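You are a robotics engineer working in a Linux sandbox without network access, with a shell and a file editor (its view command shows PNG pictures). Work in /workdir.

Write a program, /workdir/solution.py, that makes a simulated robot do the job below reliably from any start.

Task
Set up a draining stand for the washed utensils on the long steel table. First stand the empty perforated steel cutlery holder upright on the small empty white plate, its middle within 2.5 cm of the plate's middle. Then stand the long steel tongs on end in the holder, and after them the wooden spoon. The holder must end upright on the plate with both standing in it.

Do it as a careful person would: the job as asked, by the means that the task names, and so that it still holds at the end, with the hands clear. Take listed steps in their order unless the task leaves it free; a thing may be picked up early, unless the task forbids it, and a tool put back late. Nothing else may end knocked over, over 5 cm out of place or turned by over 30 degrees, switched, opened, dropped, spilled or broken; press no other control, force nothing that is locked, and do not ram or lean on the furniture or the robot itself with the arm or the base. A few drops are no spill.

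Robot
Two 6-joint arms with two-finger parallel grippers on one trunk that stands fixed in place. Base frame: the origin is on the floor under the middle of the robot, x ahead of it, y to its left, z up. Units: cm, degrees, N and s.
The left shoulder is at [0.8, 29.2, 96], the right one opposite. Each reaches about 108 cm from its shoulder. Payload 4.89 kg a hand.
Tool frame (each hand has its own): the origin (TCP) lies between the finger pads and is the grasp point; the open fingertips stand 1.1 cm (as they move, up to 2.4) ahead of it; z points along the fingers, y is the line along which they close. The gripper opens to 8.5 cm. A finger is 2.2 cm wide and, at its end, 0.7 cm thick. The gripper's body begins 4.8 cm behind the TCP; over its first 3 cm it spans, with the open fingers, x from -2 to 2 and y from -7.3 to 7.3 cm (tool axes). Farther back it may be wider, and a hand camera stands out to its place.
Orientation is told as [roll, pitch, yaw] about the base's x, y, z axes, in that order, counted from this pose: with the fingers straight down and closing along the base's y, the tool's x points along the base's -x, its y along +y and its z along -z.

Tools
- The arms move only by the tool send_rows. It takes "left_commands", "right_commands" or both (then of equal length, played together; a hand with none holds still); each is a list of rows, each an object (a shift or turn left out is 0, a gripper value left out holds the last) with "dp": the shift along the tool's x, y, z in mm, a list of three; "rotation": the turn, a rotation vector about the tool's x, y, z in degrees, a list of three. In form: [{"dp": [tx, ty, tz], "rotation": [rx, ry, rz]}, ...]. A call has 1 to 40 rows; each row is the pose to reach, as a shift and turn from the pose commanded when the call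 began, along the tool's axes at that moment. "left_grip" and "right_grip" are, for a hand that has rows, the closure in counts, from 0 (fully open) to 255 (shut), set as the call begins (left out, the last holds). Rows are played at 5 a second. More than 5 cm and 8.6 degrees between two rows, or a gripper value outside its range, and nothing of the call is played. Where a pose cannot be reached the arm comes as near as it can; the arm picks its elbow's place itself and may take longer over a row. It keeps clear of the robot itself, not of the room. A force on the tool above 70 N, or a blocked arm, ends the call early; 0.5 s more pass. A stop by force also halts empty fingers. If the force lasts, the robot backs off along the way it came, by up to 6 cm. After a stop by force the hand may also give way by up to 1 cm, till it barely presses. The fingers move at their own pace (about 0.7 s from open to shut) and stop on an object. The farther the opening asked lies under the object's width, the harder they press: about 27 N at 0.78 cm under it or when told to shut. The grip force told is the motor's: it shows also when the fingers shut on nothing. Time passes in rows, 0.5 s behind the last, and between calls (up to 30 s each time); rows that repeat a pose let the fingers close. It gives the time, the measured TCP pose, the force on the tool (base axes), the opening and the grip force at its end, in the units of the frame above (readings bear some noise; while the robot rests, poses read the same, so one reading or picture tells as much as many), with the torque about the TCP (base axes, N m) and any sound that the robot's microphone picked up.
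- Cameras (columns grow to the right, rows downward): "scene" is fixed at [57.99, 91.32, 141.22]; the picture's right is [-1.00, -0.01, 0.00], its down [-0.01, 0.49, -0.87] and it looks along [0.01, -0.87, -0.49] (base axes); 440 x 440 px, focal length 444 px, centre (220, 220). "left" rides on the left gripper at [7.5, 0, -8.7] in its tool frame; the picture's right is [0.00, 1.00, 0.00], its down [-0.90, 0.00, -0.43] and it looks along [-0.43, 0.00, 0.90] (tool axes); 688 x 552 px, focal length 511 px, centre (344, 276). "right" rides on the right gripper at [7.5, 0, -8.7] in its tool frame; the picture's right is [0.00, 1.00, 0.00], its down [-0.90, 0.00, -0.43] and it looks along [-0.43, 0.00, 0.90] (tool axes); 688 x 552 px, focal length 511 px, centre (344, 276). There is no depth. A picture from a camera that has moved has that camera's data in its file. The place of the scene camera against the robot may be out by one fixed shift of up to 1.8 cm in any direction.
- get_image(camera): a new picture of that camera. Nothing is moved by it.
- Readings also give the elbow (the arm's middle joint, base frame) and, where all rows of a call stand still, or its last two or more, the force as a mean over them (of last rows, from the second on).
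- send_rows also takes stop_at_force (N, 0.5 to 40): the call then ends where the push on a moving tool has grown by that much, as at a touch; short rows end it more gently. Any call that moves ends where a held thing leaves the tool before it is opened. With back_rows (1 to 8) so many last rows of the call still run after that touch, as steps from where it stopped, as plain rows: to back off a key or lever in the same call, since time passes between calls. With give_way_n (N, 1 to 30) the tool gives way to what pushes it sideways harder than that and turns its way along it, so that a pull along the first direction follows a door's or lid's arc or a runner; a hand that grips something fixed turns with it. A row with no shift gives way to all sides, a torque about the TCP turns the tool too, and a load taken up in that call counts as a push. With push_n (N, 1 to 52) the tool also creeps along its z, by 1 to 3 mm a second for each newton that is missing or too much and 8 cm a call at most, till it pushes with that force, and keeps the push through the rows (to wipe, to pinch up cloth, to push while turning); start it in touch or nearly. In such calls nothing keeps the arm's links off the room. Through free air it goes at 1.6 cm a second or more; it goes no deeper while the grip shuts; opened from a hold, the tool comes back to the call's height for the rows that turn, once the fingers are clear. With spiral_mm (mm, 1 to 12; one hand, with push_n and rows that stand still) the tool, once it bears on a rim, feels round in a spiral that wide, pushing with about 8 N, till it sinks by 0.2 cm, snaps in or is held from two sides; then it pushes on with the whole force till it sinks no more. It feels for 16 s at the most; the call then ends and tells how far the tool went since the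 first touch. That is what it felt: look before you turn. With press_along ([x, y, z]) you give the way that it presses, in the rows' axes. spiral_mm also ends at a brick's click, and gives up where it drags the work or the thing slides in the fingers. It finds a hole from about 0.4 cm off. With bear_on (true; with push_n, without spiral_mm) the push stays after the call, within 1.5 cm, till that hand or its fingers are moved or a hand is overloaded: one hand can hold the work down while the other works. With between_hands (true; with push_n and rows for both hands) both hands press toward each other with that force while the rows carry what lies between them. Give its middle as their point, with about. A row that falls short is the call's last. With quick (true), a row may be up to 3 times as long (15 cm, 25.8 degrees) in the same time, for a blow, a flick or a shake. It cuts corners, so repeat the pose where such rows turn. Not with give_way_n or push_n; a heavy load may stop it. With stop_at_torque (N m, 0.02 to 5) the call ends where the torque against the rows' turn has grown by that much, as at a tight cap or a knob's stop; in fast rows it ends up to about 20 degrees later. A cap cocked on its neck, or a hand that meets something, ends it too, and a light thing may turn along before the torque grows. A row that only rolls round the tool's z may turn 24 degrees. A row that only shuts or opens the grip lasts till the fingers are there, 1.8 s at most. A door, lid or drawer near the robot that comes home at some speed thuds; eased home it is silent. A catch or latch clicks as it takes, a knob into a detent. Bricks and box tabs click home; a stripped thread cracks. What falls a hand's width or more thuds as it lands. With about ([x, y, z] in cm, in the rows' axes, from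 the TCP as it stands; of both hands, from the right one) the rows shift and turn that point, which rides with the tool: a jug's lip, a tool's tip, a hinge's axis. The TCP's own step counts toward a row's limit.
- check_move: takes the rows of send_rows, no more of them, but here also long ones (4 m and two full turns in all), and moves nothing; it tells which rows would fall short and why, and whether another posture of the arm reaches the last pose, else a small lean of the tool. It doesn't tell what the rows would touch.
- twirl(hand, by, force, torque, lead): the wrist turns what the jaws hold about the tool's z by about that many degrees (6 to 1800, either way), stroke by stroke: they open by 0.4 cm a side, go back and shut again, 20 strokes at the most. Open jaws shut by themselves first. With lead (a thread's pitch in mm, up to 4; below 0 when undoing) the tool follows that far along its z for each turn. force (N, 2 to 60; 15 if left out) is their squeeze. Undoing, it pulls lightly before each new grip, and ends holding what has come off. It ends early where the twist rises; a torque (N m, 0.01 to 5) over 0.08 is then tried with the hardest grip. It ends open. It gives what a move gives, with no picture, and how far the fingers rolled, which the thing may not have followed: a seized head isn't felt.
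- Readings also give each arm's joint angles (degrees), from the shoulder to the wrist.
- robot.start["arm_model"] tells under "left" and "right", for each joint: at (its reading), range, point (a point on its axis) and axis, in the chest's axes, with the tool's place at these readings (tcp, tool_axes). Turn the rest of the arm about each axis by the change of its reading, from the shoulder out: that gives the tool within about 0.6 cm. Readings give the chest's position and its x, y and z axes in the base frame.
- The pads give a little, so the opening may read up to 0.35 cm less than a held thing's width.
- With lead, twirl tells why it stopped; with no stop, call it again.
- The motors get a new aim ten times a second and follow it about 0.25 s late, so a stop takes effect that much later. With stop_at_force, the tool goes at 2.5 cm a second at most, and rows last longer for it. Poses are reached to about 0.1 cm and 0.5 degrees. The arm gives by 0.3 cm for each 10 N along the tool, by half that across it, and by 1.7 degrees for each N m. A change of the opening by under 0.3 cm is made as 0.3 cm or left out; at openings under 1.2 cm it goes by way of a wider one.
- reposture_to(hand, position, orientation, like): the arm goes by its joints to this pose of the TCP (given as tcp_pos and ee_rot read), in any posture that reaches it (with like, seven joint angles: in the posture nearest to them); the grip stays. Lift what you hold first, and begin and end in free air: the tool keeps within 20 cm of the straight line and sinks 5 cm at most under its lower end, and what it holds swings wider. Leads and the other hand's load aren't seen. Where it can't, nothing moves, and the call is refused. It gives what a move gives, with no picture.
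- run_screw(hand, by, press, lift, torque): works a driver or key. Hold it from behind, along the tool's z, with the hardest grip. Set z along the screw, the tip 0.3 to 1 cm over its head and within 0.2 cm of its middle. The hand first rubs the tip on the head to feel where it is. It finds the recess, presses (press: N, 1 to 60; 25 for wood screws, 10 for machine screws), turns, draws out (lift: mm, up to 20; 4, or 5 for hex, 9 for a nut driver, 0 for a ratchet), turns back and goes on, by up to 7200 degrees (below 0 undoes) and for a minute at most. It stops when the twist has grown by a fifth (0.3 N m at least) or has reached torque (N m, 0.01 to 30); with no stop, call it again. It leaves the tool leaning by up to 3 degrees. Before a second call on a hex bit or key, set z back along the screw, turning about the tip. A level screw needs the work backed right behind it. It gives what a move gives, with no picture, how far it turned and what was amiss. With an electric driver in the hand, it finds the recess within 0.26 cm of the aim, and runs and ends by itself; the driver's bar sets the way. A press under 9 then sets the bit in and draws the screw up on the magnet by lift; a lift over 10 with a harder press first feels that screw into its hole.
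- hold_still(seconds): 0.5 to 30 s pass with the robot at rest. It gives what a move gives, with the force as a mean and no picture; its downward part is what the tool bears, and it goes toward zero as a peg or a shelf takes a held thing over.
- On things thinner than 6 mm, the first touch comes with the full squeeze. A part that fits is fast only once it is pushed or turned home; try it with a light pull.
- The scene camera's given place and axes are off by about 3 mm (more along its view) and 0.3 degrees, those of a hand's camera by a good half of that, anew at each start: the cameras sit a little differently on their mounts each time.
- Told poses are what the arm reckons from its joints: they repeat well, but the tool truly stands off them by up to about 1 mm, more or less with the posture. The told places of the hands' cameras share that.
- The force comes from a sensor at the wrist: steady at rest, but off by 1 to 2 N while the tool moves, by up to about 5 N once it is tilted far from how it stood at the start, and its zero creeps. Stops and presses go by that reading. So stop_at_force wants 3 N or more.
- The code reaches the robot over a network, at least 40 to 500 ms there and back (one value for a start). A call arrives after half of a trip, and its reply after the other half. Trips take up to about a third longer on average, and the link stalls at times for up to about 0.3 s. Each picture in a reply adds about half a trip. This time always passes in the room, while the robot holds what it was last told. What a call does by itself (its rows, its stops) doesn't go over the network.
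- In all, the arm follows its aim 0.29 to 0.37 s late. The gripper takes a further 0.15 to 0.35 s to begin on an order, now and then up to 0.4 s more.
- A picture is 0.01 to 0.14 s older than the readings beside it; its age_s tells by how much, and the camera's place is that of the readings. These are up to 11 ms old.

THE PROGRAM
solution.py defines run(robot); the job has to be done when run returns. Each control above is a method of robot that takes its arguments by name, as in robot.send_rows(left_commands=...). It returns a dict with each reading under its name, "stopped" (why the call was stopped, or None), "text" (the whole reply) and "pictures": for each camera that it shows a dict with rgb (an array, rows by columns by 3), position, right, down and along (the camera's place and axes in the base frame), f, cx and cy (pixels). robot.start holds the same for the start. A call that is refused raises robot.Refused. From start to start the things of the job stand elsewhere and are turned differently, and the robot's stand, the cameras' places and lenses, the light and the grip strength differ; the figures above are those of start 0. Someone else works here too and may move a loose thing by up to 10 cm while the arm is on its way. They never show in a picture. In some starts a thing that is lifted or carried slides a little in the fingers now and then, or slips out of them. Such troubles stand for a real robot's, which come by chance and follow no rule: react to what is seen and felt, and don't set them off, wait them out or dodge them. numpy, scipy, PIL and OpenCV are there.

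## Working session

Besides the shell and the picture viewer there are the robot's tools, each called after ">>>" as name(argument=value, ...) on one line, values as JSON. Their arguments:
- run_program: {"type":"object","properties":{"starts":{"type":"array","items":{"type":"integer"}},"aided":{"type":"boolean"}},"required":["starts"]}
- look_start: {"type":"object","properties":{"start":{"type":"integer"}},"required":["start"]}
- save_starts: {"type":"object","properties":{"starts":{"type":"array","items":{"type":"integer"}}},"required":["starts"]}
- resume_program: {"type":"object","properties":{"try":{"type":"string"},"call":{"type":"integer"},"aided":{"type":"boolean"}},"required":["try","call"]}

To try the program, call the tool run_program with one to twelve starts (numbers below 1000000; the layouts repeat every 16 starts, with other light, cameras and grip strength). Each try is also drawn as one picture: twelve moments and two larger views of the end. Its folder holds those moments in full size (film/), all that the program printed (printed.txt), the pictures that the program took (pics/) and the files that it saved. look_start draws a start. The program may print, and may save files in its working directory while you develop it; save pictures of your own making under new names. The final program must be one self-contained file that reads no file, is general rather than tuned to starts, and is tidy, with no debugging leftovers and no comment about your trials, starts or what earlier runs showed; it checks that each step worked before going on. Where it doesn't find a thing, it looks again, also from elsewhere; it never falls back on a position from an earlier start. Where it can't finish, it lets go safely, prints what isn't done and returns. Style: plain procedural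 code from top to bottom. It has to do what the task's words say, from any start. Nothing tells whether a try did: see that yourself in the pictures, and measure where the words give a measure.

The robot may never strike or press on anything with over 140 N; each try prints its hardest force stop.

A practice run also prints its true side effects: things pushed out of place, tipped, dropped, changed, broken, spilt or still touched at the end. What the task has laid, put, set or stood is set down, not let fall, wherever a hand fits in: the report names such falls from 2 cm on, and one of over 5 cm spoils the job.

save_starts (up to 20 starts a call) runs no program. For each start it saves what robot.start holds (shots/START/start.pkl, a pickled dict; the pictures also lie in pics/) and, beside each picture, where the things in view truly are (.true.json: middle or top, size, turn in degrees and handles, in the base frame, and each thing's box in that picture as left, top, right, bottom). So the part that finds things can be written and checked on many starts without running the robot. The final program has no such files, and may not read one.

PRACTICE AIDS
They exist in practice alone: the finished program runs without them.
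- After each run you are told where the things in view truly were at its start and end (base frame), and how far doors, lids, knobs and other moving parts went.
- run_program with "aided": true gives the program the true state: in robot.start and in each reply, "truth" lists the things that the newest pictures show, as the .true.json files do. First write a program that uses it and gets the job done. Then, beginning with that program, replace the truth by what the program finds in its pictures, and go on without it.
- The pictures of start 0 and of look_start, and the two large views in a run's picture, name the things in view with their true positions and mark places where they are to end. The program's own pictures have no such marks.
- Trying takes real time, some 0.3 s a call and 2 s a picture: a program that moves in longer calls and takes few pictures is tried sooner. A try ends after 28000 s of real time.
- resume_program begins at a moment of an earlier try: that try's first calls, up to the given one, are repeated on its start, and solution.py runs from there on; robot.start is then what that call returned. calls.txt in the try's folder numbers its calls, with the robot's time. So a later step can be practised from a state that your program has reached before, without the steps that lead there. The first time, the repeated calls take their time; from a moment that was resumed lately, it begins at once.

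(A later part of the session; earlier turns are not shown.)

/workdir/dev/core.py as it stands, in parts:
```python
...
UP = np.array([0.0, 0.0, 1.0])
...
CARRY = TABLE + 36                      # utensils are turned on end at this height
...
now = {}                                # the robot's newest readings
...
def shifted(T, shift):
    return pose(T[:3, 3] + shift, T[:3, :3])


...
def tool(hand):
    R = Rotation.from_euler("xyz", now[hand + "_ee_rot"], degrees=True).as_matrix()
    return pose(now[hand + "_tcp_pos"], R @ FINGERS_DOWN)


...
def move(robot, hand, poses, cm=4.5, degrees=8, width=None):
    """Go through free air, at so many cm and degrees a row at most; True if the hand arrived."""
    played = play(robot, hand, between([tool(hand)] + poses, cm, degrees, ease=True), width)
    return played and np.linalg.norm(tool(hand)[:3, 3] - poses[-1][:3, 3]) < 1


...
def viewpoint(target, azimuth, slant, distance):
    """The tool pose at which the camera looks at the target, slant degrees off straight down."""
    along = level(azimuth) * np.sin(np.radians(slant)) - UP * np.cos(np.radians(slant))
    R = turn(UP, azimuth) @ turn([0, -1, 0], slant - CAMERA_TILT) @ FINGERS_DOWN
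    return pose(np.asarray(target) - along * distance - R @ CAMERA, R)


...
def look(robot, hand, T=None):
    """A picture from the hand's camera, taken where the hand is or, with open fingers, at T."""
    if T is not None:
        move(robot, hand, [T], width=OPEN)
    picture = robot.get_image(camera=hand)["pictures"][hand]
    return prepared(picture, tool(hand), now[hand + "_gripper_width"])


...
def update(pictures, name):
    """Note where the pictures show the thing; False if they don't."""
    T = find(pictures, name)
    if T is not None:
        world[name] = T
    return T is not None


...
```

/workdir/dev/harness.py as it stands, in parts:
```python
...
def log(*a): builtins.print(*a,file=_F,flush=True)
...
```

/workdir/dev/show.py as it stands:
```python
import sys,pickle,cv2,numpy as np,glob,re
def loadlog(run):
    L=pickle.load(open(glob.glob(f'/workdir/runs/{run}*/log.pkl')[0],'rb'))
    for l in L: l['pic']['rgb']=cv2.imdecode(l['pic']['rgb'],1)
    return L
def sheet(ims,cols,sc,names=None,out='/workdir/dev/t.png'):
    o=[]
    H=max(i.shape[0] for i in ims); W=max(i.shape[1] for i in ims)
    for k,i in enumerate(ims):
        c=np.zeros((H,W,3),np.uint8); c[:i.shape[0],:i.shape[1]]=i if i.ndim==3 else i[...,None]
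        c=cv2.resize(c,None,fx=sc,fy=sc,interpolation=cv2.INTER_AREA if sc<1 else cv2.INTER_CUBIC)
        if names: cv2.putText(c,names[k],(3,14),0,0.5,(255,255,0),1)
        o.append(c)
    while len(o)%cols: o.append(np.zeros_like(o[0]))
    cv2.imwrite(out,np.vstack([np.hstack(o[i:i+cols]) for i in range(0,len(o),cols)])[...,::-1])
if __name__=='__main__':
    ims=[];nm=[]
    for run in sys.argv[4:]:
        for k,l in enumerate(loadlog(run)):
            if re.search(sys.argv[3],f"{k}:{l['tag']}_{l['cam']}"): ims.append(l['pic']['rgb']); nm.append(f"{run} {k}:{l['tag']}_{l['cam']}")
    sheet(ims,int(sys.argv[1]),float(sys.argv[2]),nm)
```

View /workdir/runs/047_start74/film.png

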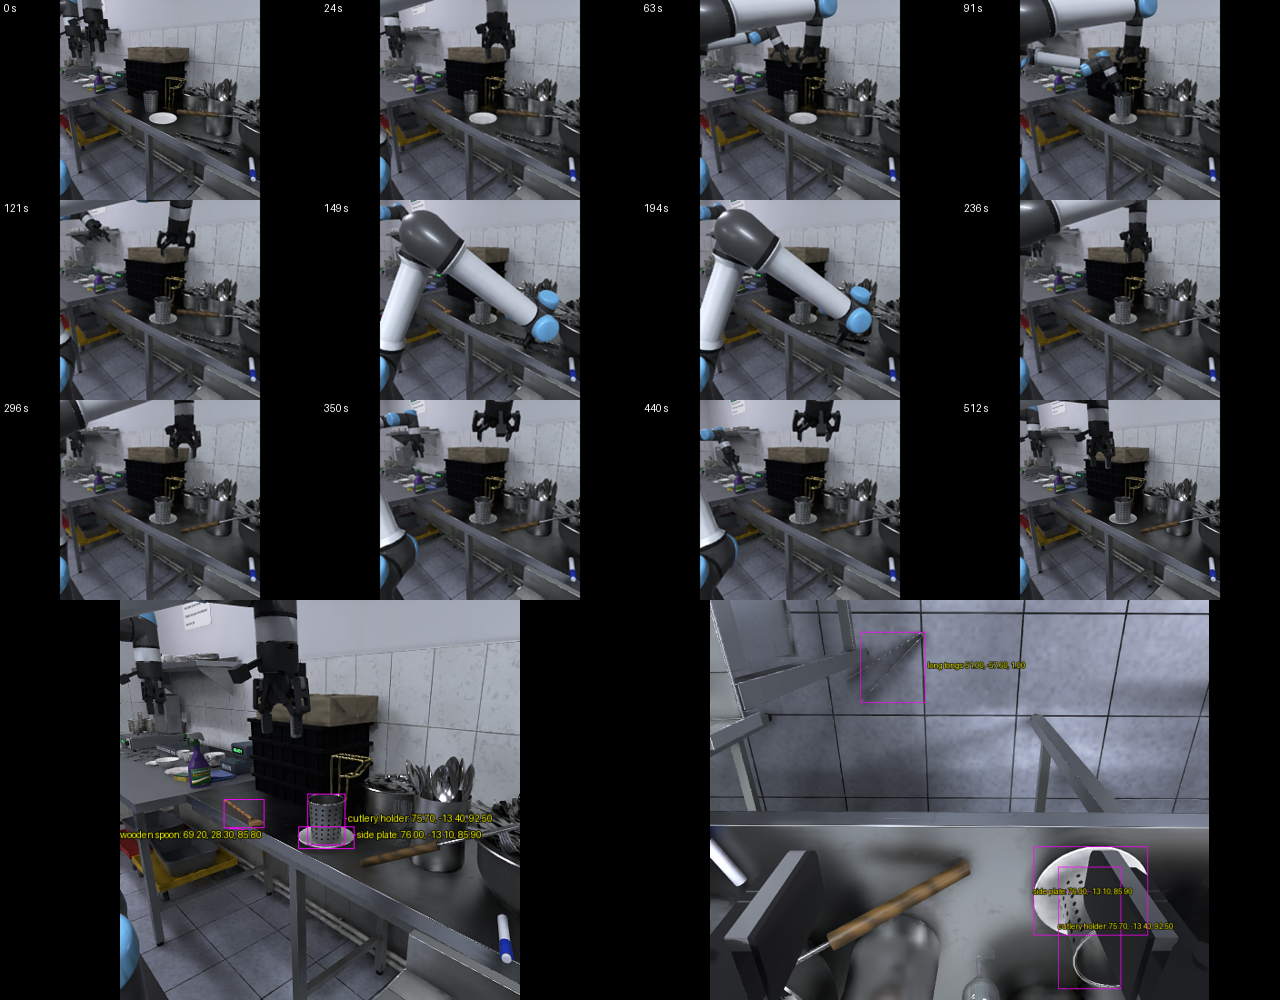

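```bash
cd /workdir/runs && for s in 74 75 76; do echo == $s; awk '{printf "%s:%s%s ", $1,$2,substr($4,1,1)} END{print ""}' 047_start$s/calls.txt | cut -d' ' -f50-135; ls 047_start$s/pics | grep png | sed 's/.png//; s/_left/l/; s/_right/r/; s/_scene/s/' | tr '\n' ' ' | cut -d' ' -f20-70; done; cat ../dev/pics.py
```

```text
== 74
50:97.5g 51:98.3g 52:105.5s 53:108.1s 54:110.0s 55:112.3s 56:115.2s 57:115.5g 58:117.7s 59:118.0g 60:121.2s 61:124.5s 62:124.8g 63:126.9s 64:127.2g 65:131.4c 66:135.5s 67:138.0s 68:138.3g 69:140.7s 70:141.0g 71:144.2s 72:148.8s 73:149.9s 74:150.4g 75:153.2s 76:155.2s 77:160.1s 78:161.2s 79:165.5s 80:165.8g 81:167.9s 82:168.3g 83:172.3c 84:176.4s 85:178.9s 86:179.2g 87:181.6s 88:181.9g 89:185.1s 90:189.7s 91:190.8s 92:191.1g 93:193.9s 94:195.2s 95:197.6s 96:201.5s 97:202.6s 98:206.9s 99:207.2g 100:209.3s 101:209.6g 102:213.9s 103:214.2g 104:216.2s 105:216.5g 106:222.6s 107:226.9s 108:227.3g 109:229.4s 110:229.7g 111:233.9s 112:234.2g 113:236.3s 114:236.6g 115:240.8s 116:241.1g 117:243.2s 118:243.5g 119:248.6s 120:251.5s 121:251.8g 122:254.1s 123:254.4g 124:259.8s 125:260.8c 126:261.1c 127:261.5c 128:261.9c 129:262.2c 130:262.6c 131:262.9c 132:263.3c 133:263.6c 134:264.0c 135:264.4c
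044l 047l 058r 061r 062l 070l 072r 076r 078r 083r 086r 091r 098r 100r 105r 108r 112r 121r 123r 125r 127r 131r 133r 135r 138r 140r 142r 146l 148l 189r 192r 194r 196r 198r 200r 202r 205r 207r 209r 211l 213l 215l 217l 220l 223l 225l 230l 237l 239l 243l 250l
== 75
50:103.3g 51:104.2g 52:106.5h 53:107.0c 54:108.4s 55:110.3h 56:112.5s 57:112.8g 58:115.3s 59:115.7g 60:116.6g 61:123.4s 62:126.1s 63:128.1s 64:130.4s 65:133.5s 66:133.9g 67:136.0s 68:136.4g 69:139.5s 70:142.9s 71:143.3g 72:145.4s 73:145.8g 74:150.4c 75:154.6s 76:157.2s 77:157.6g 78:160.1s 79:160.4g 80:162.9s 81:164.9s 82:167.6s 83:168.8s 84:173.0s 85:173.3g 86:175.6s 87:175.9g 88:181.4c 89:184.5s 90:186.7s 91:187.0g 92:189.3s 93:189.7g 94:193.1s 95:197.7s 96:198.9s 97:200.7s 98:201.8s 99:203.6s 100:206.0s 101:207.2s 102:209.8s 103:210.1g 104:212.4s 105:212.8g 106:217.2c 107:221.5s 108:224.1s 109:224.4g 110:226.7s 111:227.1g 112:230.5s 113:234.5s 114:235.7s 115:236.0g 116:239.1s 117:240.6s 118:246.4s 119:246.8c 120:255.4s 121:255.7g 122:257.7s 123:266.6s 124:267.8s 125:274.1s 126:276.5s 127:280.6s 128:283.4s 129:285.4s 130:285.8g 131:289.2s 132:289.6g 133:298.2s 134:301.5s 135:301.9g
044l 047l 058r 061r 062l 069r 072r 073l 081l 083r 087r 089r 094r 097r 104r 106r 111r 113r 125r 127r 132r 134r 139r 146l 157l 159r 163l 165l 169l 172l 176l 183r 192l 195r 
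== 76
50:72.8g 51:76.3s 52:76.3g 53:78.0h 54:80.6s 55:82.7s 56:84.3h 57:84.3c 58:100.3s 59:102.1s 60:103.6h 61:105.6s 62:105.6g 63:107.6s 64:107.7g 65:108.1g 66:114.9s 67:117.2s 68:119.0s 69:121.1s 70:123.9s 71:123.9g 72:125.7s 73:125.8g 74:128.5s 75:131.7s 76:131.7g 77:133.5s 78:133.6g 79:137.6c 80:141.6s 81:143.9s 82:144.0g 83:146.1s 84:146.2g 85:149.1s 86:153.5s 87:154.4s 88:154.5g 89:157.2s 90:158.7s 91:161.1s 92:164.4s 93:165.3s 94:169.5s 95:169.6g 96:171.3s 97:171.4g 98:175.5s 99:175.5g 100:177.3s 101:177.4g 102:182.9s 103:187.0s 104:187.1g 105:188.9s 106:188.9g 107:192.7s 108:192.8g 109:194.6s 110:194.7g 111:198.5s 112:198.5g 113:200.3s 114:200.4g 115:205.3s 116:208.0s 117:208.1g 118:210.0s 119:210.0g 120:215.1s 121:215.1g 122:216.9s 123:217.0g 124:222.0s 125:222.0g 126:223.9s 127:224.0g 128:228.5s 129:231.6s 130:231.7g 131:234.9s 132:234.9g 133:243.3s 134:243.4g 135:245.4s
044l 049l 052l 058l 060l 063l 076r 078r 079l 087l 089r 093r 095r 100r 103r 108r 116r 118r 121r 123r 127r 129r 131r 133r 136r 138r 141l 144l 146l 148l 151l 153l 156l 159r 161l 163r 166l 168r 172r 174r 176r 178r 182r 184r 186r 188r 190r 193r 196l 198l 200l
import sys,glob,cv2
from show import sheet
cols,sc,run=int(sys.argv[1]),float(sys.argv[2]),sys.argv[3]
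fs=[f for k in sys.argv[4:] for f in sorted(glob.glob(f'/workdir/runs/{run}/pics/{k}*.png')+glob.glob(f'/workdir/runs/{run}/film/*_{k}.png'))]
sheet([cv2.imread(f)[...,::-1].copy() for f in fs],cols,sc,[f.split('/')[-1] for f in fs])
```

```bash
cd /workdir/dev && python3 pics.py 4 0.46 047_start74 076 078 083 086 091 098 100 105 108 112 121 123
```

```text
(no output)
```

View /workdir/dev/t.png

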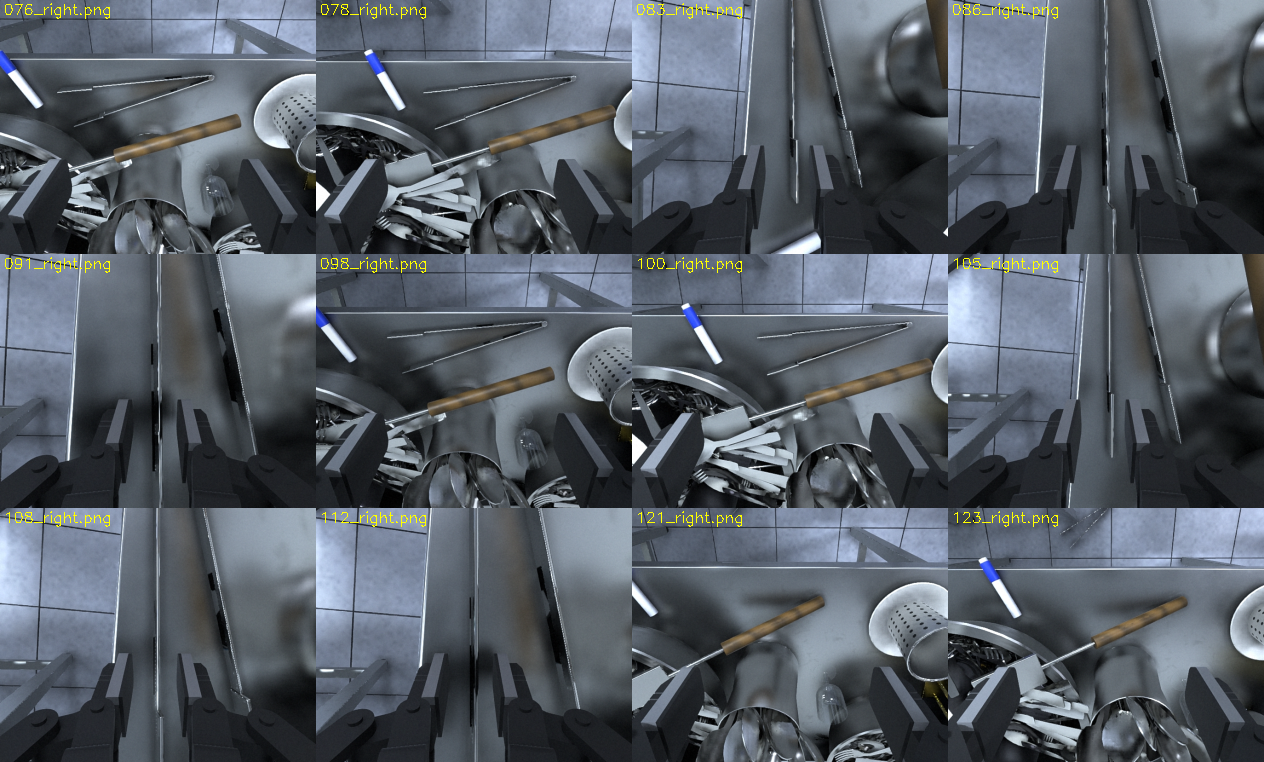

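```bash
cd /workdir && cat > dev/diag.py <<'EOF'

def _tru(q): return [(t["name"][:9],t["centre"],t["yaw"],t["tilt"],t['foot_top_z']) for t in q["truth"] if t["name"] in("griddle turner","long tongs")]
def _run(robot):
    now.update(robot.start)
    look(robot,"left",viewpoint([68,-42,90],-100,72,58)); log(_tru(robot.get_image(camera='left')))
    T=tool('right'); log(T, now['right_gripper_width'])
    move(robot,'right',[shifted(T,UP*(CARRY-T[2,3]))],cm=2)
    log(now['text'][-400:])
    for k in range(8):
        q=robot.get_image(camera='left'); log(q.get('time'),_tru(q))
EOF
cat dev/core.py dev/harness.py dev/diag.py > solution.py
```

```text
(no output)
```

>>> resume_program(try="047_start76", call=90, aided=true)

```text
start 76: the program ran to its end; ended at 166 s after 12 calls; force stops 0; side effects: long tongs on the floor; picture: runs/048_start76/film.png
truly, at the start (base frame, cm): cutlery holder middle [82.7, 30.7, 91.8], turned -87.0 degrees; side plate middle [75.6, -1.2, 85.9], turned -165.0 degrees; long tongs middle [69.4, -42.7, 86.3], turned -77.0 degrees; wooden spoon middle [71.0, 30.8, 85.8], turned -90.0 degrees
truly, at the end (base frame, cm): cutlery holder middle [75.8, -1.3, 92.5], turned -108.0 degrees; side plate middle [75.6, -1.2, 85.9], turned -165.0 degrees; long tongs middle [51.9, -52.4, 1.4], turned -71.0 degrees; wooden spoon middle [71.0, 30.8, 85.8], turned -90.0 degrees; griddle turner middle [77.2, -44.5, 99.4], turned -74.0 degrees; serving spoon middle [83.4, -40.7, 100.0], turned 119.0 degrees; serving spoon middle [85.0, -37.2, 99.3], turned 136.0 degrees; serving spoon middle [85.8, -43.4, 99.7], turned 92.0 degrees; serving spoon middle [88.5, -45.7, 100.0], turned -65.0 degrees; tall steel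 pot middle [89.1, -39.9, 95.0], turned -90.0 degrees; brass stand middle [96.2, 0.5, 97.0], turned -82.0 degrees; serving spoon middle [88.7, -34.9, 100.4], turned 99.0 degrees; serving spoon middle [89.9, -37.5, 98.3], turned 75.0 degrees; table fork middle [76.7, -66.5, 97.0], turned 103.0 degrees; serving spoon middle [82.8, -56.6, 101.5], turned -77.0 degrees; table spoon middle [77.5, -63.0, 93.7], turned -82.0 degrees
truly, parts that move: tongs arm turns from 0 (shut) to 14 (open) degrees: -0 at the start, -0 to -0 on the way, -0 at the end
```

```bash
cd /workdir && cut -c1-260 runs/048_start76/out.txt; cd dev; python3 pics.py 3 0.6 048_start76 $(ls ../runs/048_start76/pics | grep left.png | sed 's/_left.png//' | tail -9 | head -6)
```

```text
t=162.9 l [75.61, 1.05, 107.4] [-0.3, -46.5, -99.9] w 8.53 F [3.2, 2.4, 0.3]    
  pic 0 _run left
[('long tong', [67.2, -38.6, 88.7], -79.0, 15, [86.4, 91.0]), ('griddle t', [77.2, -44.5, 99.4], -74.0, 9, [95.4, 103.4])]
[[ -0.15   0.96   0.22  66.54]
 [  0.93   0.07   0.36 -42.24]
 [  0.33   0.26  -0.91  90.5 ]
 [  0.     0.     0.     1.  ]] 0.23
t=165.4 r [66.51, -42.23, 99.86] [16.2, 19.4, -80.6] w 0.0 F [-0.1, -0.6, -0.8]   STOP stopped in row 9 (right hand): the held thing left the tool; the comma 
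ger_force: 20.8
right_joint angles: [-23.1, 11.8, 0.0, 103.1, 118.9, 65.2, 61.2]
right_elbow: [14.21, -44.81, 137.59]
right joints allow a turn about the tool's z of: [110.0, -230.0]
chest position: [0.01, -0.0, 96.02]
chest axes: [[1.0, 0.0, -0.0001], [0.0, 1.0, 0.0001], [0.0001, -0.0001, 1.0]]
stopped in row 9 (right hand): the held thing left the tool; the commanded pose is now the measured one
None [('long tong', [56.9, -41.2, 41.8], -83.0, 109, [32.6, 51.0]), ('griddle t', [77.2, -44.5, 99.4], -74.0, 9, [95.4, 103.4])]
None [('long tong', [56.2, -40.6, 10.3], -86.0, 138, [-0.4, 21.0]), ('griddle t', [77.2, -44.5, 99.4], -74.0, 9, [95.4, 103.4])]
None [('long tong', [53.2, -48.0, 3.3], -87.0, 68, [-1.2, 7.8]), ('griddle t', [77.2, -44.5, 99.4], -74.0, 9, [95.4, 103.4])]
None [('long tong', [51.6, -50.1, 6.3], -84.0, 49, [-0.1, 12.6]), ('griddle t', [77.2, -44.5, 99.4], -74.0, 9, [95.4, 103.4])]
None [('long tong', [52.6, -51.6, 4.4], -76.0, 43, [-0.1, 8.9]), ('griddle t', [77.2, -44.5, 99.4], -74.0, 9, [95.4, 103.4])]
None [('long tong', [52.4, -52.3, 1.8], -70.0, 12, [-0.8, 4.4]), ('griddle t', [77.2, -44.5, 99.4], -74.0, 9, [95.4, 103.4])]
None [('long tong', [52.1, -52.4, 1.5], -70.0, 13, [-0.9, 3.8]), ('griddle t', [77.2, -44.5, 99.4], -74.0, 9, [95.4, 103.4])]
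None [('long tong', [51.9, -52.5, 1.3], -71.0, 5, [-0.3, 3.0]), ('griddle t', [77.2, -44.5, 99.4], -74.0, 9, [95.4, 103.4])]
END [('plate', ([75.6, -1.2, 85.9], -165.0, 0, [85.0, 86.8])), ('holder', ([75.8, -1.3, 92.5], -108.0, 0, [85.7, 99.2])), ('tongs', ([56.4, -40.7, 57.6], -83.0, 53, [49.9, 65.4])), ('spoon', ([71.0, 30.8, 85.8], -90.0, 0, [85.0, 86.6]))]
```

View /workdir/dev/t.png

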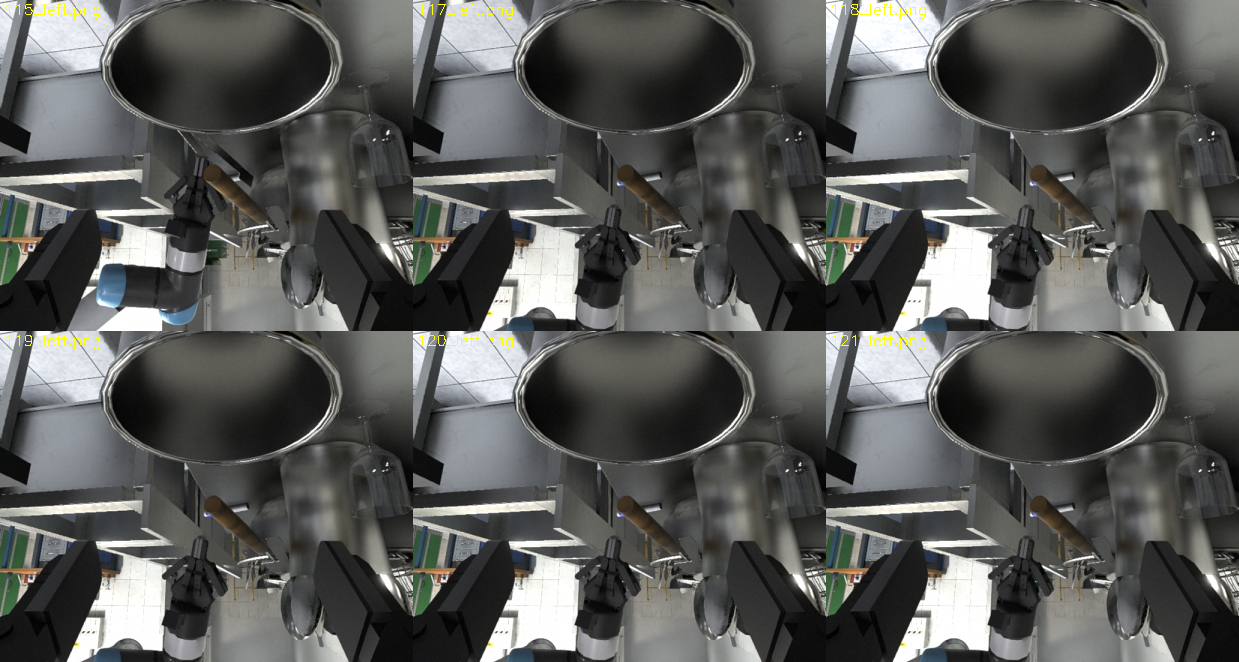

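```bash
cd /workdir && cat > dev/diag.py <<'EOF'

def _run(robot):
    now.update(robot.start)
    look(robot,"right",viewpoint([72,-45,90],0,20,55))
    q=robot.get_image(camera='right')
    for t in q['truth']:
        if t['name']=='griddle turner': log(t)
EOF
cat dev/core.py dev/harness.py dev/diag.py > solution.py; tail -2 runs/047_start75/calls.txt; tail -2 runs/046_start64/calls.txt; cd dev; python3 pics.py 4 0.46 047_start75 087 089 094 097 104 106 111 113 125 127 132 139
```

```text
164 395.3 s send_rows
165 398.6 s send_rows
200 410.1 s send_rows
201 413.4 s send_rows
```

View /workdir/dev/t.png

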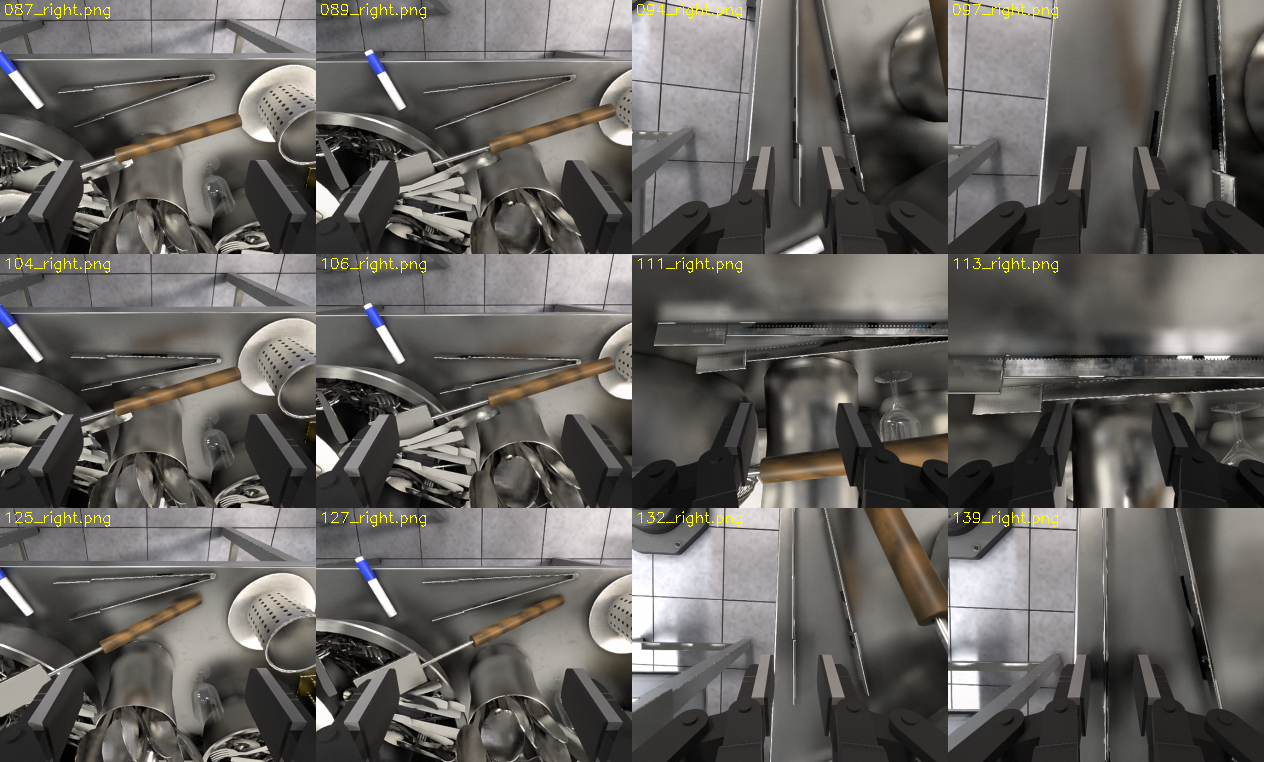

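>>> resume_program(try="047_start75", call=105, aided=true)

```text
start 75: the program ran to its end; ended at 216 s after 3 calls; force stops 0; side effects: heap tool tipped; picture: runs/049_start75/film.png
truly, at the start (base frame, cm): cutlery holder middle [76.8, 8.8, 91.8], turned 18.0 degrees; side plate middle [69.4, -11.9, 85.9], turned -119.0 degrees; long tongs middle [64.4, -42.7, 86.3], turned -77.0 degrees; wooden spoon middle [71.4, 39.9, 85.8], turned -115.0 degrees
truly, at the end (base frame, cm): cutlery holder middle [68.9, -12.2, 92.5], turned -2.0 degrees; side plate middle [69.4, -11.9, 85.9], turned -119.0 degrees; long tongs middle [61.8, -40.6, 86.3], turned -80.0 degrees; wooden spoon middle [71.4, 39.9, 85.8], turned -115.0 degrees; serving spoon middle [78.3, -40.7, 100.0], turned 119.0 degrees; serving spoon middle [80.8, -43.4, 99.7], turned 91.0 degrees; serving spoon middle [80.0, -37.3, 99.3], turned 136.0 degrees; serving spoon middle [83.5, -45.8, 100.0], turned -62.0 degrees; serving spoon middle [83.7, -34.9, 100.4], turned 99.0 degrees; griddle turner middle [71.2, -45.5, 95.7], turned -73.0 degrees; serving spoon middle [87.2, -44.4, 99.6], turned -10.0 degrees; serving spoon middle [84.9, -37.6, 98.3], turned 75.0 degrees; table fork middle [71.7, -66.5, 97.0], turned 103.0 degrees; serving spoon middle [90.0, -40.8, 100.0], turned -29.0 degrees; serving spoon middle [89.8, -37.8, 100.0], turned -26.0 degrees; table fork middle [83.0, -57.8, 99.2], turned -97.0 degrees
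truly, parts that move: tongs arm turns from 0 (shut) to 14 (open) degrees: -0 at the start, -0 to -0 on the way, -0 at the end
```

```bash
cd /workdir; ls; ls dev; wc -l dev/core.py; sed -n 1,330p dev/core.py
```

```text
__pycache__
dev
pics
runs
shots
solution.py
start0
aided.py
aided2.py
build.sh
core.py
core_v1.py
core_v2.py
core_v3.py
core_v4.py
core_v5.py
core_v6.py
core_v7.py
diag.py
e.py
ed.py
ends.py
harness.py
inject.py
kin.py
m1.py
m2.py
mont.py
ob.py
ov_l.png
ov_r.png
ov_s.png
overview.py
pics.py
show.py
t.png
t1.png
t1.py
t10.py
t11.py
t12.py
t13.py
t14.py
t15.py
t16.py
t17.py
t18.py
t19.py
t2.png
t2.py
t20.py
t21.py
t3.py
t4.py
t5.py
t6.py
t7.py
t8.py
t9.py
tv.py
u.py
vis.py
1008 dev/core.py
"""Set up a draining stand: the cutlery holder on the plate, then the tongs and the spoon in the holder.

Units are cm and degrees; poses are 4 x 4 matrices in the base frame. Things are found by matching their outlines
to the edges in the hand cameras' pictures. What else stands on the table is measured by stereo and kept clear of.
"""
import itertools

import cv2
import numpy as np
from scipy import fft, ndimage
from scipy.spatial import cKDTree
from scipy.spatial.transform import Rotation

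UP = np.array([0.0, 0.0, 1.0])
FINGERS_DOWN = np.diag([-1.0, 1.0, -1.0])
CAMERA = np.array([7.5, 0.0, -8.7])     # in the tool frame
CAMERA_TILT = 25.4
OPEN = 8.5
HOOK = 4.5                              # the opening at which the fingers drag a thing
SIDE = {"left": 1, "right": -1}
OTHER = {"left": "right", "right": "left"}
UTENSILS = ("tongs", "spoon")

TABLE = 85.0
AHEAD = 64.0                            # where the table's edge is first looked for
CARRY = TABLE + 36                      # utensils are turned on end at this height
PLATE_WELL = 0.7                        # the plate's middle, over the table
HOLDER_DEPTH = 13.0                     # from the middle of the rim down to the floor inside
RIM = 5.45
TONGS_SPREAD = 7.0                      # each arm's angle to the middle line
CENTRED = 2.2                           # how far the holder may stand off the plate's middle
SEEN = 0.27                             # least share of an outline that has to match
TRIES = 10                              # for each of the three steps

now = {}                                # the robot's newest readings
world = {}                              # the things' poses, the table's front edge and the clutter
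chance = np.random.default_rng(0)


# ---------------------------------------------------------------- geometry

def unit(v):
    return np.asarray(v, float) / np.linalg.norm(v, axis=-1, keepdims=True)


def level(azimuth):
    a = np.radians(azimuth)
    return np.stack([np.cos(a), np.sin(a), 0 * a], -1)


def heading(v):
    return np.degrees(np.arctan2(v[1], v[0]))


def turn(axis, degrees):
    return Rotation.from_rotvec(unit(axis) * degrees, degrees=True).as_matrix()


def rotvec(R):
    return Rotation.from_matrix(R).as_rotvec(degrees=True)


def pose(p, R=np.eye(3)):
    T = np.zeros(np.shape(p)[:-1] + (4, 4))
    T[..., :3, :3], T[..., :3, 3], T[..., 3, 3] = R, p, 1
    return T


def axes(x, z):
    """The rotation with this x axis and its z axis as near to z as can be."""
    y = unit(np.cross(z, x))
    return np.stack([unit(x), y, np.cross(unit(x), y)], -1)


def shifted(T, shift):
    return pose(T[:3, 3] + shift, T[:3, :3])


def backed(T, distance):
    return shifted(T, -T[:3, 2] * distance)


def turned(T, point, axis, degrees):
    return pose(point, turn(axis, degrees)) @ shifted(T, -point)


def placed(T, points):
    return points @ np.swapaxes(T[..., :3, :3], -1, -2) + T[..., None, :3, 3]


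def apart(A, B):
    """Horizontal distance between two poses."""
    return np.linalg.norm(A[:2, 3] - B[:2, 3])


def between(poses, cm, degrees, ease=False):
    """Small steps through the poses, without the first one."""
    steps = []
    for A, B in zip(poses, poses[1:]):
        shift, twist = B[:3, 3] - A[:3, 3], rotvec(A[:3, :3].T @ B[:3, :3])
        length = max(np.linalg.norm(shift) / cm, np.linalg.norm(twist) / degrees) * (1.5 if ease else 1)
        t = np.linspace(0, 1, int(length) + 2)[1:, None]
        t = t * t * (3 - 2 * t) if ease else t
        steps += list(pose(A[:3, 3] + t * shift, A[:3, :3] @ Rotation.from_rotvec(t * twist, degrees=True).as_matrix()))
    return steps


# ---------------------------------------------------------------- shapes of the things and of the hand

def outline(*lines):
    """Rows of (point, offset, direction) along lines of (x, y, z, offset); the offset is across the line of sight."""
    rows = []
    for line in lines:
        line = np.array(line, float)
        for a, b in zip(line, line[1:]):
            n = max(1, round(np.linalg.norm(b[:3] - a[:3]) / 0.8))
            rows += [np.r_[a + (b - a) * (k + 0.5) / n, unit(b[:3] - a[:3])] for k in range(n)]
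    return np.array(rows)


def ring(radius, z=0, offset=0):
    return [[*(radius * level(a))[:2], z, offset] for a in range(0, 361, 9)]


def tongs_side(arm):
    """The contour of one arm of the tongs: a strip that ends in a paddle."""
    corners = [(0, -0.8), (0, 0.8), (24.3, 0.8), (24.3, 1.8), (31.6, 1.8), (31.6, -0.8), (0, -0.8)]
    return [[s, arm * (0.35 + s * np.tan(np.radians(TONGS_SPREAD))), z, 0] for s, z in corners]


def foot_lines(radius):
    return [[[0, *(k * radius * level(a))[:2], 0] for k in (1, -1)] for a in range(0, 180, 30)]


def spoon_bowl(z=0):
    half = [(27, 1.1), (29.5, 2.2), (31.3, 2.65), (33, 2), (34.4, 0.6)]
    return [[s, w, z, 0] for s, w in half + [(s, -w) for s, w in half[::-1]]]


# A round thing's origin is the middle of its rim. A utensil's origin is its foot, with x along it.
# "rest" is the height of the origin on the table, "pinch" the opening at which the fingers hold the thing,
# "leans_at" how far from the holder's middle a utensil passes the rim that it leans on.
SHAPES = {
    "plate": dict(
        edges=outline(ring(8.9)), body=outline(ring(8.9))[:, :3],
        channel="grey", rest=1.75, yaws=[0], middle=0),
    "holder": dict(
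        edges=outline(ring(RIM, 0, 0.25), ring(RIM, 0, -0.25)),
        body=outline(*[ring(5.6 - 0.075 * d, -d) for d in np.arange(0, 13.5, 1.2)])[:, :3],
        channel="grey", rest=13.3, yaws=[0], middle=0, pinch=(0.5, 1.3)),
    "tongs": dict(
        edges=outline(tongs_side(1), tongs_side(-1), *foot_lines(0.6)),
        body=outline(tongs_side(1), tongs_side(-1))[:, :3],
        channel="grey", rest=0.8, yaws=np.arange(0, 360, 1.0), middle=16.5, pinch=(0.1, 0.6), leans_at=3.5),
    "spoon": dict(
        edges=outline([[0, 0, 0, 0.8], [27, 0, 0, 0.8]], [[0, 0, 0, -0.8], [27, 0, 0, -0.8]],
                      spoon_bowl(), *foot_lines(0.6)),
        body=outline(*[[[0, y, z, 0], [27, y, z, 0]] for y, z in ((0.8, 0), (-0.8, 0), (0, 0.8), (0, -0.8))],
                     spoon_bowl(0.6), spoon_bowl(-0.6))[:, :3],
        channel="wood", rest=0.8, yaws=np.arange(0, 360, 2.0), middle=17.8, pinch=(1.2, 2.0), leans_at=4.3),
}


def lying(name, x, y, yaw, base=TABLE):
    return pose([x, y, base + SHAPES[name]["rest"]], turn(UP, yaw))


def middle(name, T):
    return T[..., :3, 3] + T[..., :3, 0] * SHAPES[name]["middle"]


def fingertip(width):
    """How far the fingertips stand ahead of the TCP."""
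    return 2.4 - width ** 2 / 60


def hand_boxes(width):
    """Fingers, links, knuckles, body, socket, camera and wrist as spans of x, |y| and z in the tool frame."""
    half = width / 2
    return np.array([
        [-1.2, 1.2, half - 0.1, half + 1.1, -1.6, fingertip(width)],
        [-2.0, 2.0, half - 0.1, half + 3.6, -4.8, -1.4],
        [-2.0, 2.0, 0, min(7.4, 6.35 + 0.25 * width), -9.6, -4.8],
        [-3.9, 3.9, 0, 3.9, -18, -9.2],
        [-5.7, -3.0, 0, 1.6, -12, -7.9],
        [3.5, 9.9, 0, 1.8, -12, -7.8],
        [-6.0, 6.0, 0, 6.0, -30, -18]])


def hand_gap(poses, width, points):
    """The least distance between the points and the hand on its way through the poses."""
    boxes, gap = hand_boxes(width), 9.0
    for T in between(poses[:1] + poses, 1.5, 5):
        p = (points - T[:3, 3]) @ T[:3, :3]
        p[:, 1] = abs(p[:, 1])
        p = p[(abs(p[:, 0]) < 13) & (p[:, 1] < 11) & (p[:, 2] < 6), None]
        outside = np.maximum(np.maximum(boxes[:, 0::2] - p, p - boxes[:, 1::2]), 0)
        gap = np.linalg.norm(outside, axis=-1).min(initial=gap)
    return gap


def thing_gap(poses, name, tree):
    """The least distance between the tree's points and the thing on its way through the poses."""
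    way = np.array(between(poses[:1] + poses, 1.0, 2.5))
    return min(9.0, tree.query(placed(way, SHAPES[name]["body"]), distance_upper_bound=3)[0].min())


def obstacles(*but):
    things = [placed(world[name], SHAPES[name]["body"]) for name in SHAPES if name not in but and name in world]
    return np.vstack([world["clutter"]] + things)


def thinned(points, cell):
    return points[np.unique(np.round(points / cell), axis=0, return_index=True)[1]]


def around(points, centre, radius):
    return points[np.linalg.norm(points[:, :2] - centre[:2], axis=1) < radius]


def with_space_below(points):
    """The points and the space under them, for what hangs over the table may tip down."""
    below = (points - np.arange(0, 30, 2)[:, None, None] * UP).reshape(-1, 3)
    return thinned(below[below[:, 2] > TABLE + 1], 0.6)


# ---------------------------------------------------------------- moving

def tool(hand):
    R = Rotation.from_euler("xyz", now[hand + "_ee_rot"], degrees=True).as_matrix()
    return pose(now[hand + "_tcp_pos"], R @ FINGERS_DOWN)


def rows_for(hand, poses):
    relative = np.linalg.inv(tool(hand)) @ np.array(poses)
    return [{"dp": (T[:3, 3] * 10).tolist(), "rotation": rotvec(T[:3, :3]).tolist()} for T in relative]


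def play(robot, hand, poses, width=None, **options):
    """Play the poses as rows; True if nothing stopped them."""
    if width is not None:
        options[hand + "_grip"] = round(255 * (1 - width / OPEN))
    for first in range(0, len(poses), 40):
        try:
            now.update(robot.send_rows(**{hand + "_commands": rows_for(hand, poses[first:first + 40])}, **options))
        except robot.Refused:
            return False
        if now["stopped"]:
            return False
    return True


def move(robot, hand, poses, cm=4.5, degrees=8, width=None):
    """Go through free air, at so many cm and degrees a row at most; True if the hand arrived."""
    played = play(robot, hand, between([tool(hand)] + poses, cm, degrees, ease=True), width)
    return played and np.linalg.norm(tool(hand)[:3, 3] - poses[-1][:3, 3]) < 1


def feel(robot, hand, poses, cm, force):
    """Go slowly till the hand touches something; True if it did."""
    return not play(robot, hand, between([tool(hand)] + poses, cm, 2), stop_at_force=force)


def grip(robot, hand, width):
    play(robot, hand, [tool(hand)] * 6, width)


def holds(hand, name):
    least, most = SHAPES[name]["pinch"]
    return least < now[hand + "_gripper_width"] < most and now[hand + "_finger_force"] > 5


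def load(robot, hand):
    """The downward force on the hand at rest."""
    now.update(robot.hold_still(seconds=1))
    return -now[hand + "_contact_force"][2]


def reachable(robot, hand, poses):
    try:
        return "every row is in reach" in robot.check_move(**{hand + "_commands": rows_for(hand, poses)})["text"]
    except robot.Refused:
        return False


def outward(hand, point):
    """The azimuth of a point as seen from the foot of an arm."""
    return heading(point - np.array(now["arm_model"][hand]["point"][0]))


def park(robot, hand):
    move(robot, hand, [pose([44, 34 * SIDE[hand], CARRY + 4], FINGERS_DOWN)], width=OPEN)


# ---------------------------------------------------------------- pictures

def viewpoint(target, azimuth, slant, distance):
    """The tool pose at which the camera looks at the target, slant degrees off straight down."""
    along = level(azimuth) * np.sin(np.radians(slant)) - UP * np.cos(np.radians(slant))
    R = turn(UP, azimuth) @ turn([0, -1, 0], slant - CAMERA_TILT) @ FINGERS_DOWN
    return pose(np.asarray(target) - along * distance - R @ CAMERA, R)


def project(picture, points):
    """Columns, rows and pixels per cm of points in a picture."""
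    d = points - picture["position"]
    scale = picture["f"] / np.maximum(d @ picture["along"], 0.5)
    return picture["cx"] + scale * (d @ picture["right"]), picture["cy"] + scale * (d @ picture["down"]), scale


def sample(image, u, v):
    return cv2.remap(image, u.astype(np.float32), v.astype(np.float32), cv2.INTER_LINEAR)


def prepared(picture, T, width):
    """The picture with its brightness, its wood colour and a mask of what the hand's own fingers leave free."""
    rgb = picture["rgb"].astype(np.float32)
    r, g, b = cv2.split(cv2.GaussianBlur(rgb, (0, 0), 0.7))
    wood = np.minimum((r - b) / (r + b + 40), 2.5 * (r - g) / (r + g + 40))
    free = np.ones(r.shape, np.float32)
    for box, side in itertools.product(hand_boxes(width)[:2], (1, -1)):
        corners = np.array(list(itertools.product(box[:2], side * box[2:4], box[4:])))
        pixels = np.stack(project(picture, placed(T, corners))[:2], -1)
        cv2.fillConvexPoly(free, cv2.convexHull(pixels.astype(np.int32)), 0)
    return dict(picture, grey=np.log(rgb.mean(2) + 15), wood=3 * np.clip(wood, 0.05, 0.3),
                free=cv2.erode(free, np.ones((7, 7)), borderValue=0))


def look(robot, hand, T=None):
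    """A picture from the hand's camera, taken where the hand is or, with open fingers, at T."""
```

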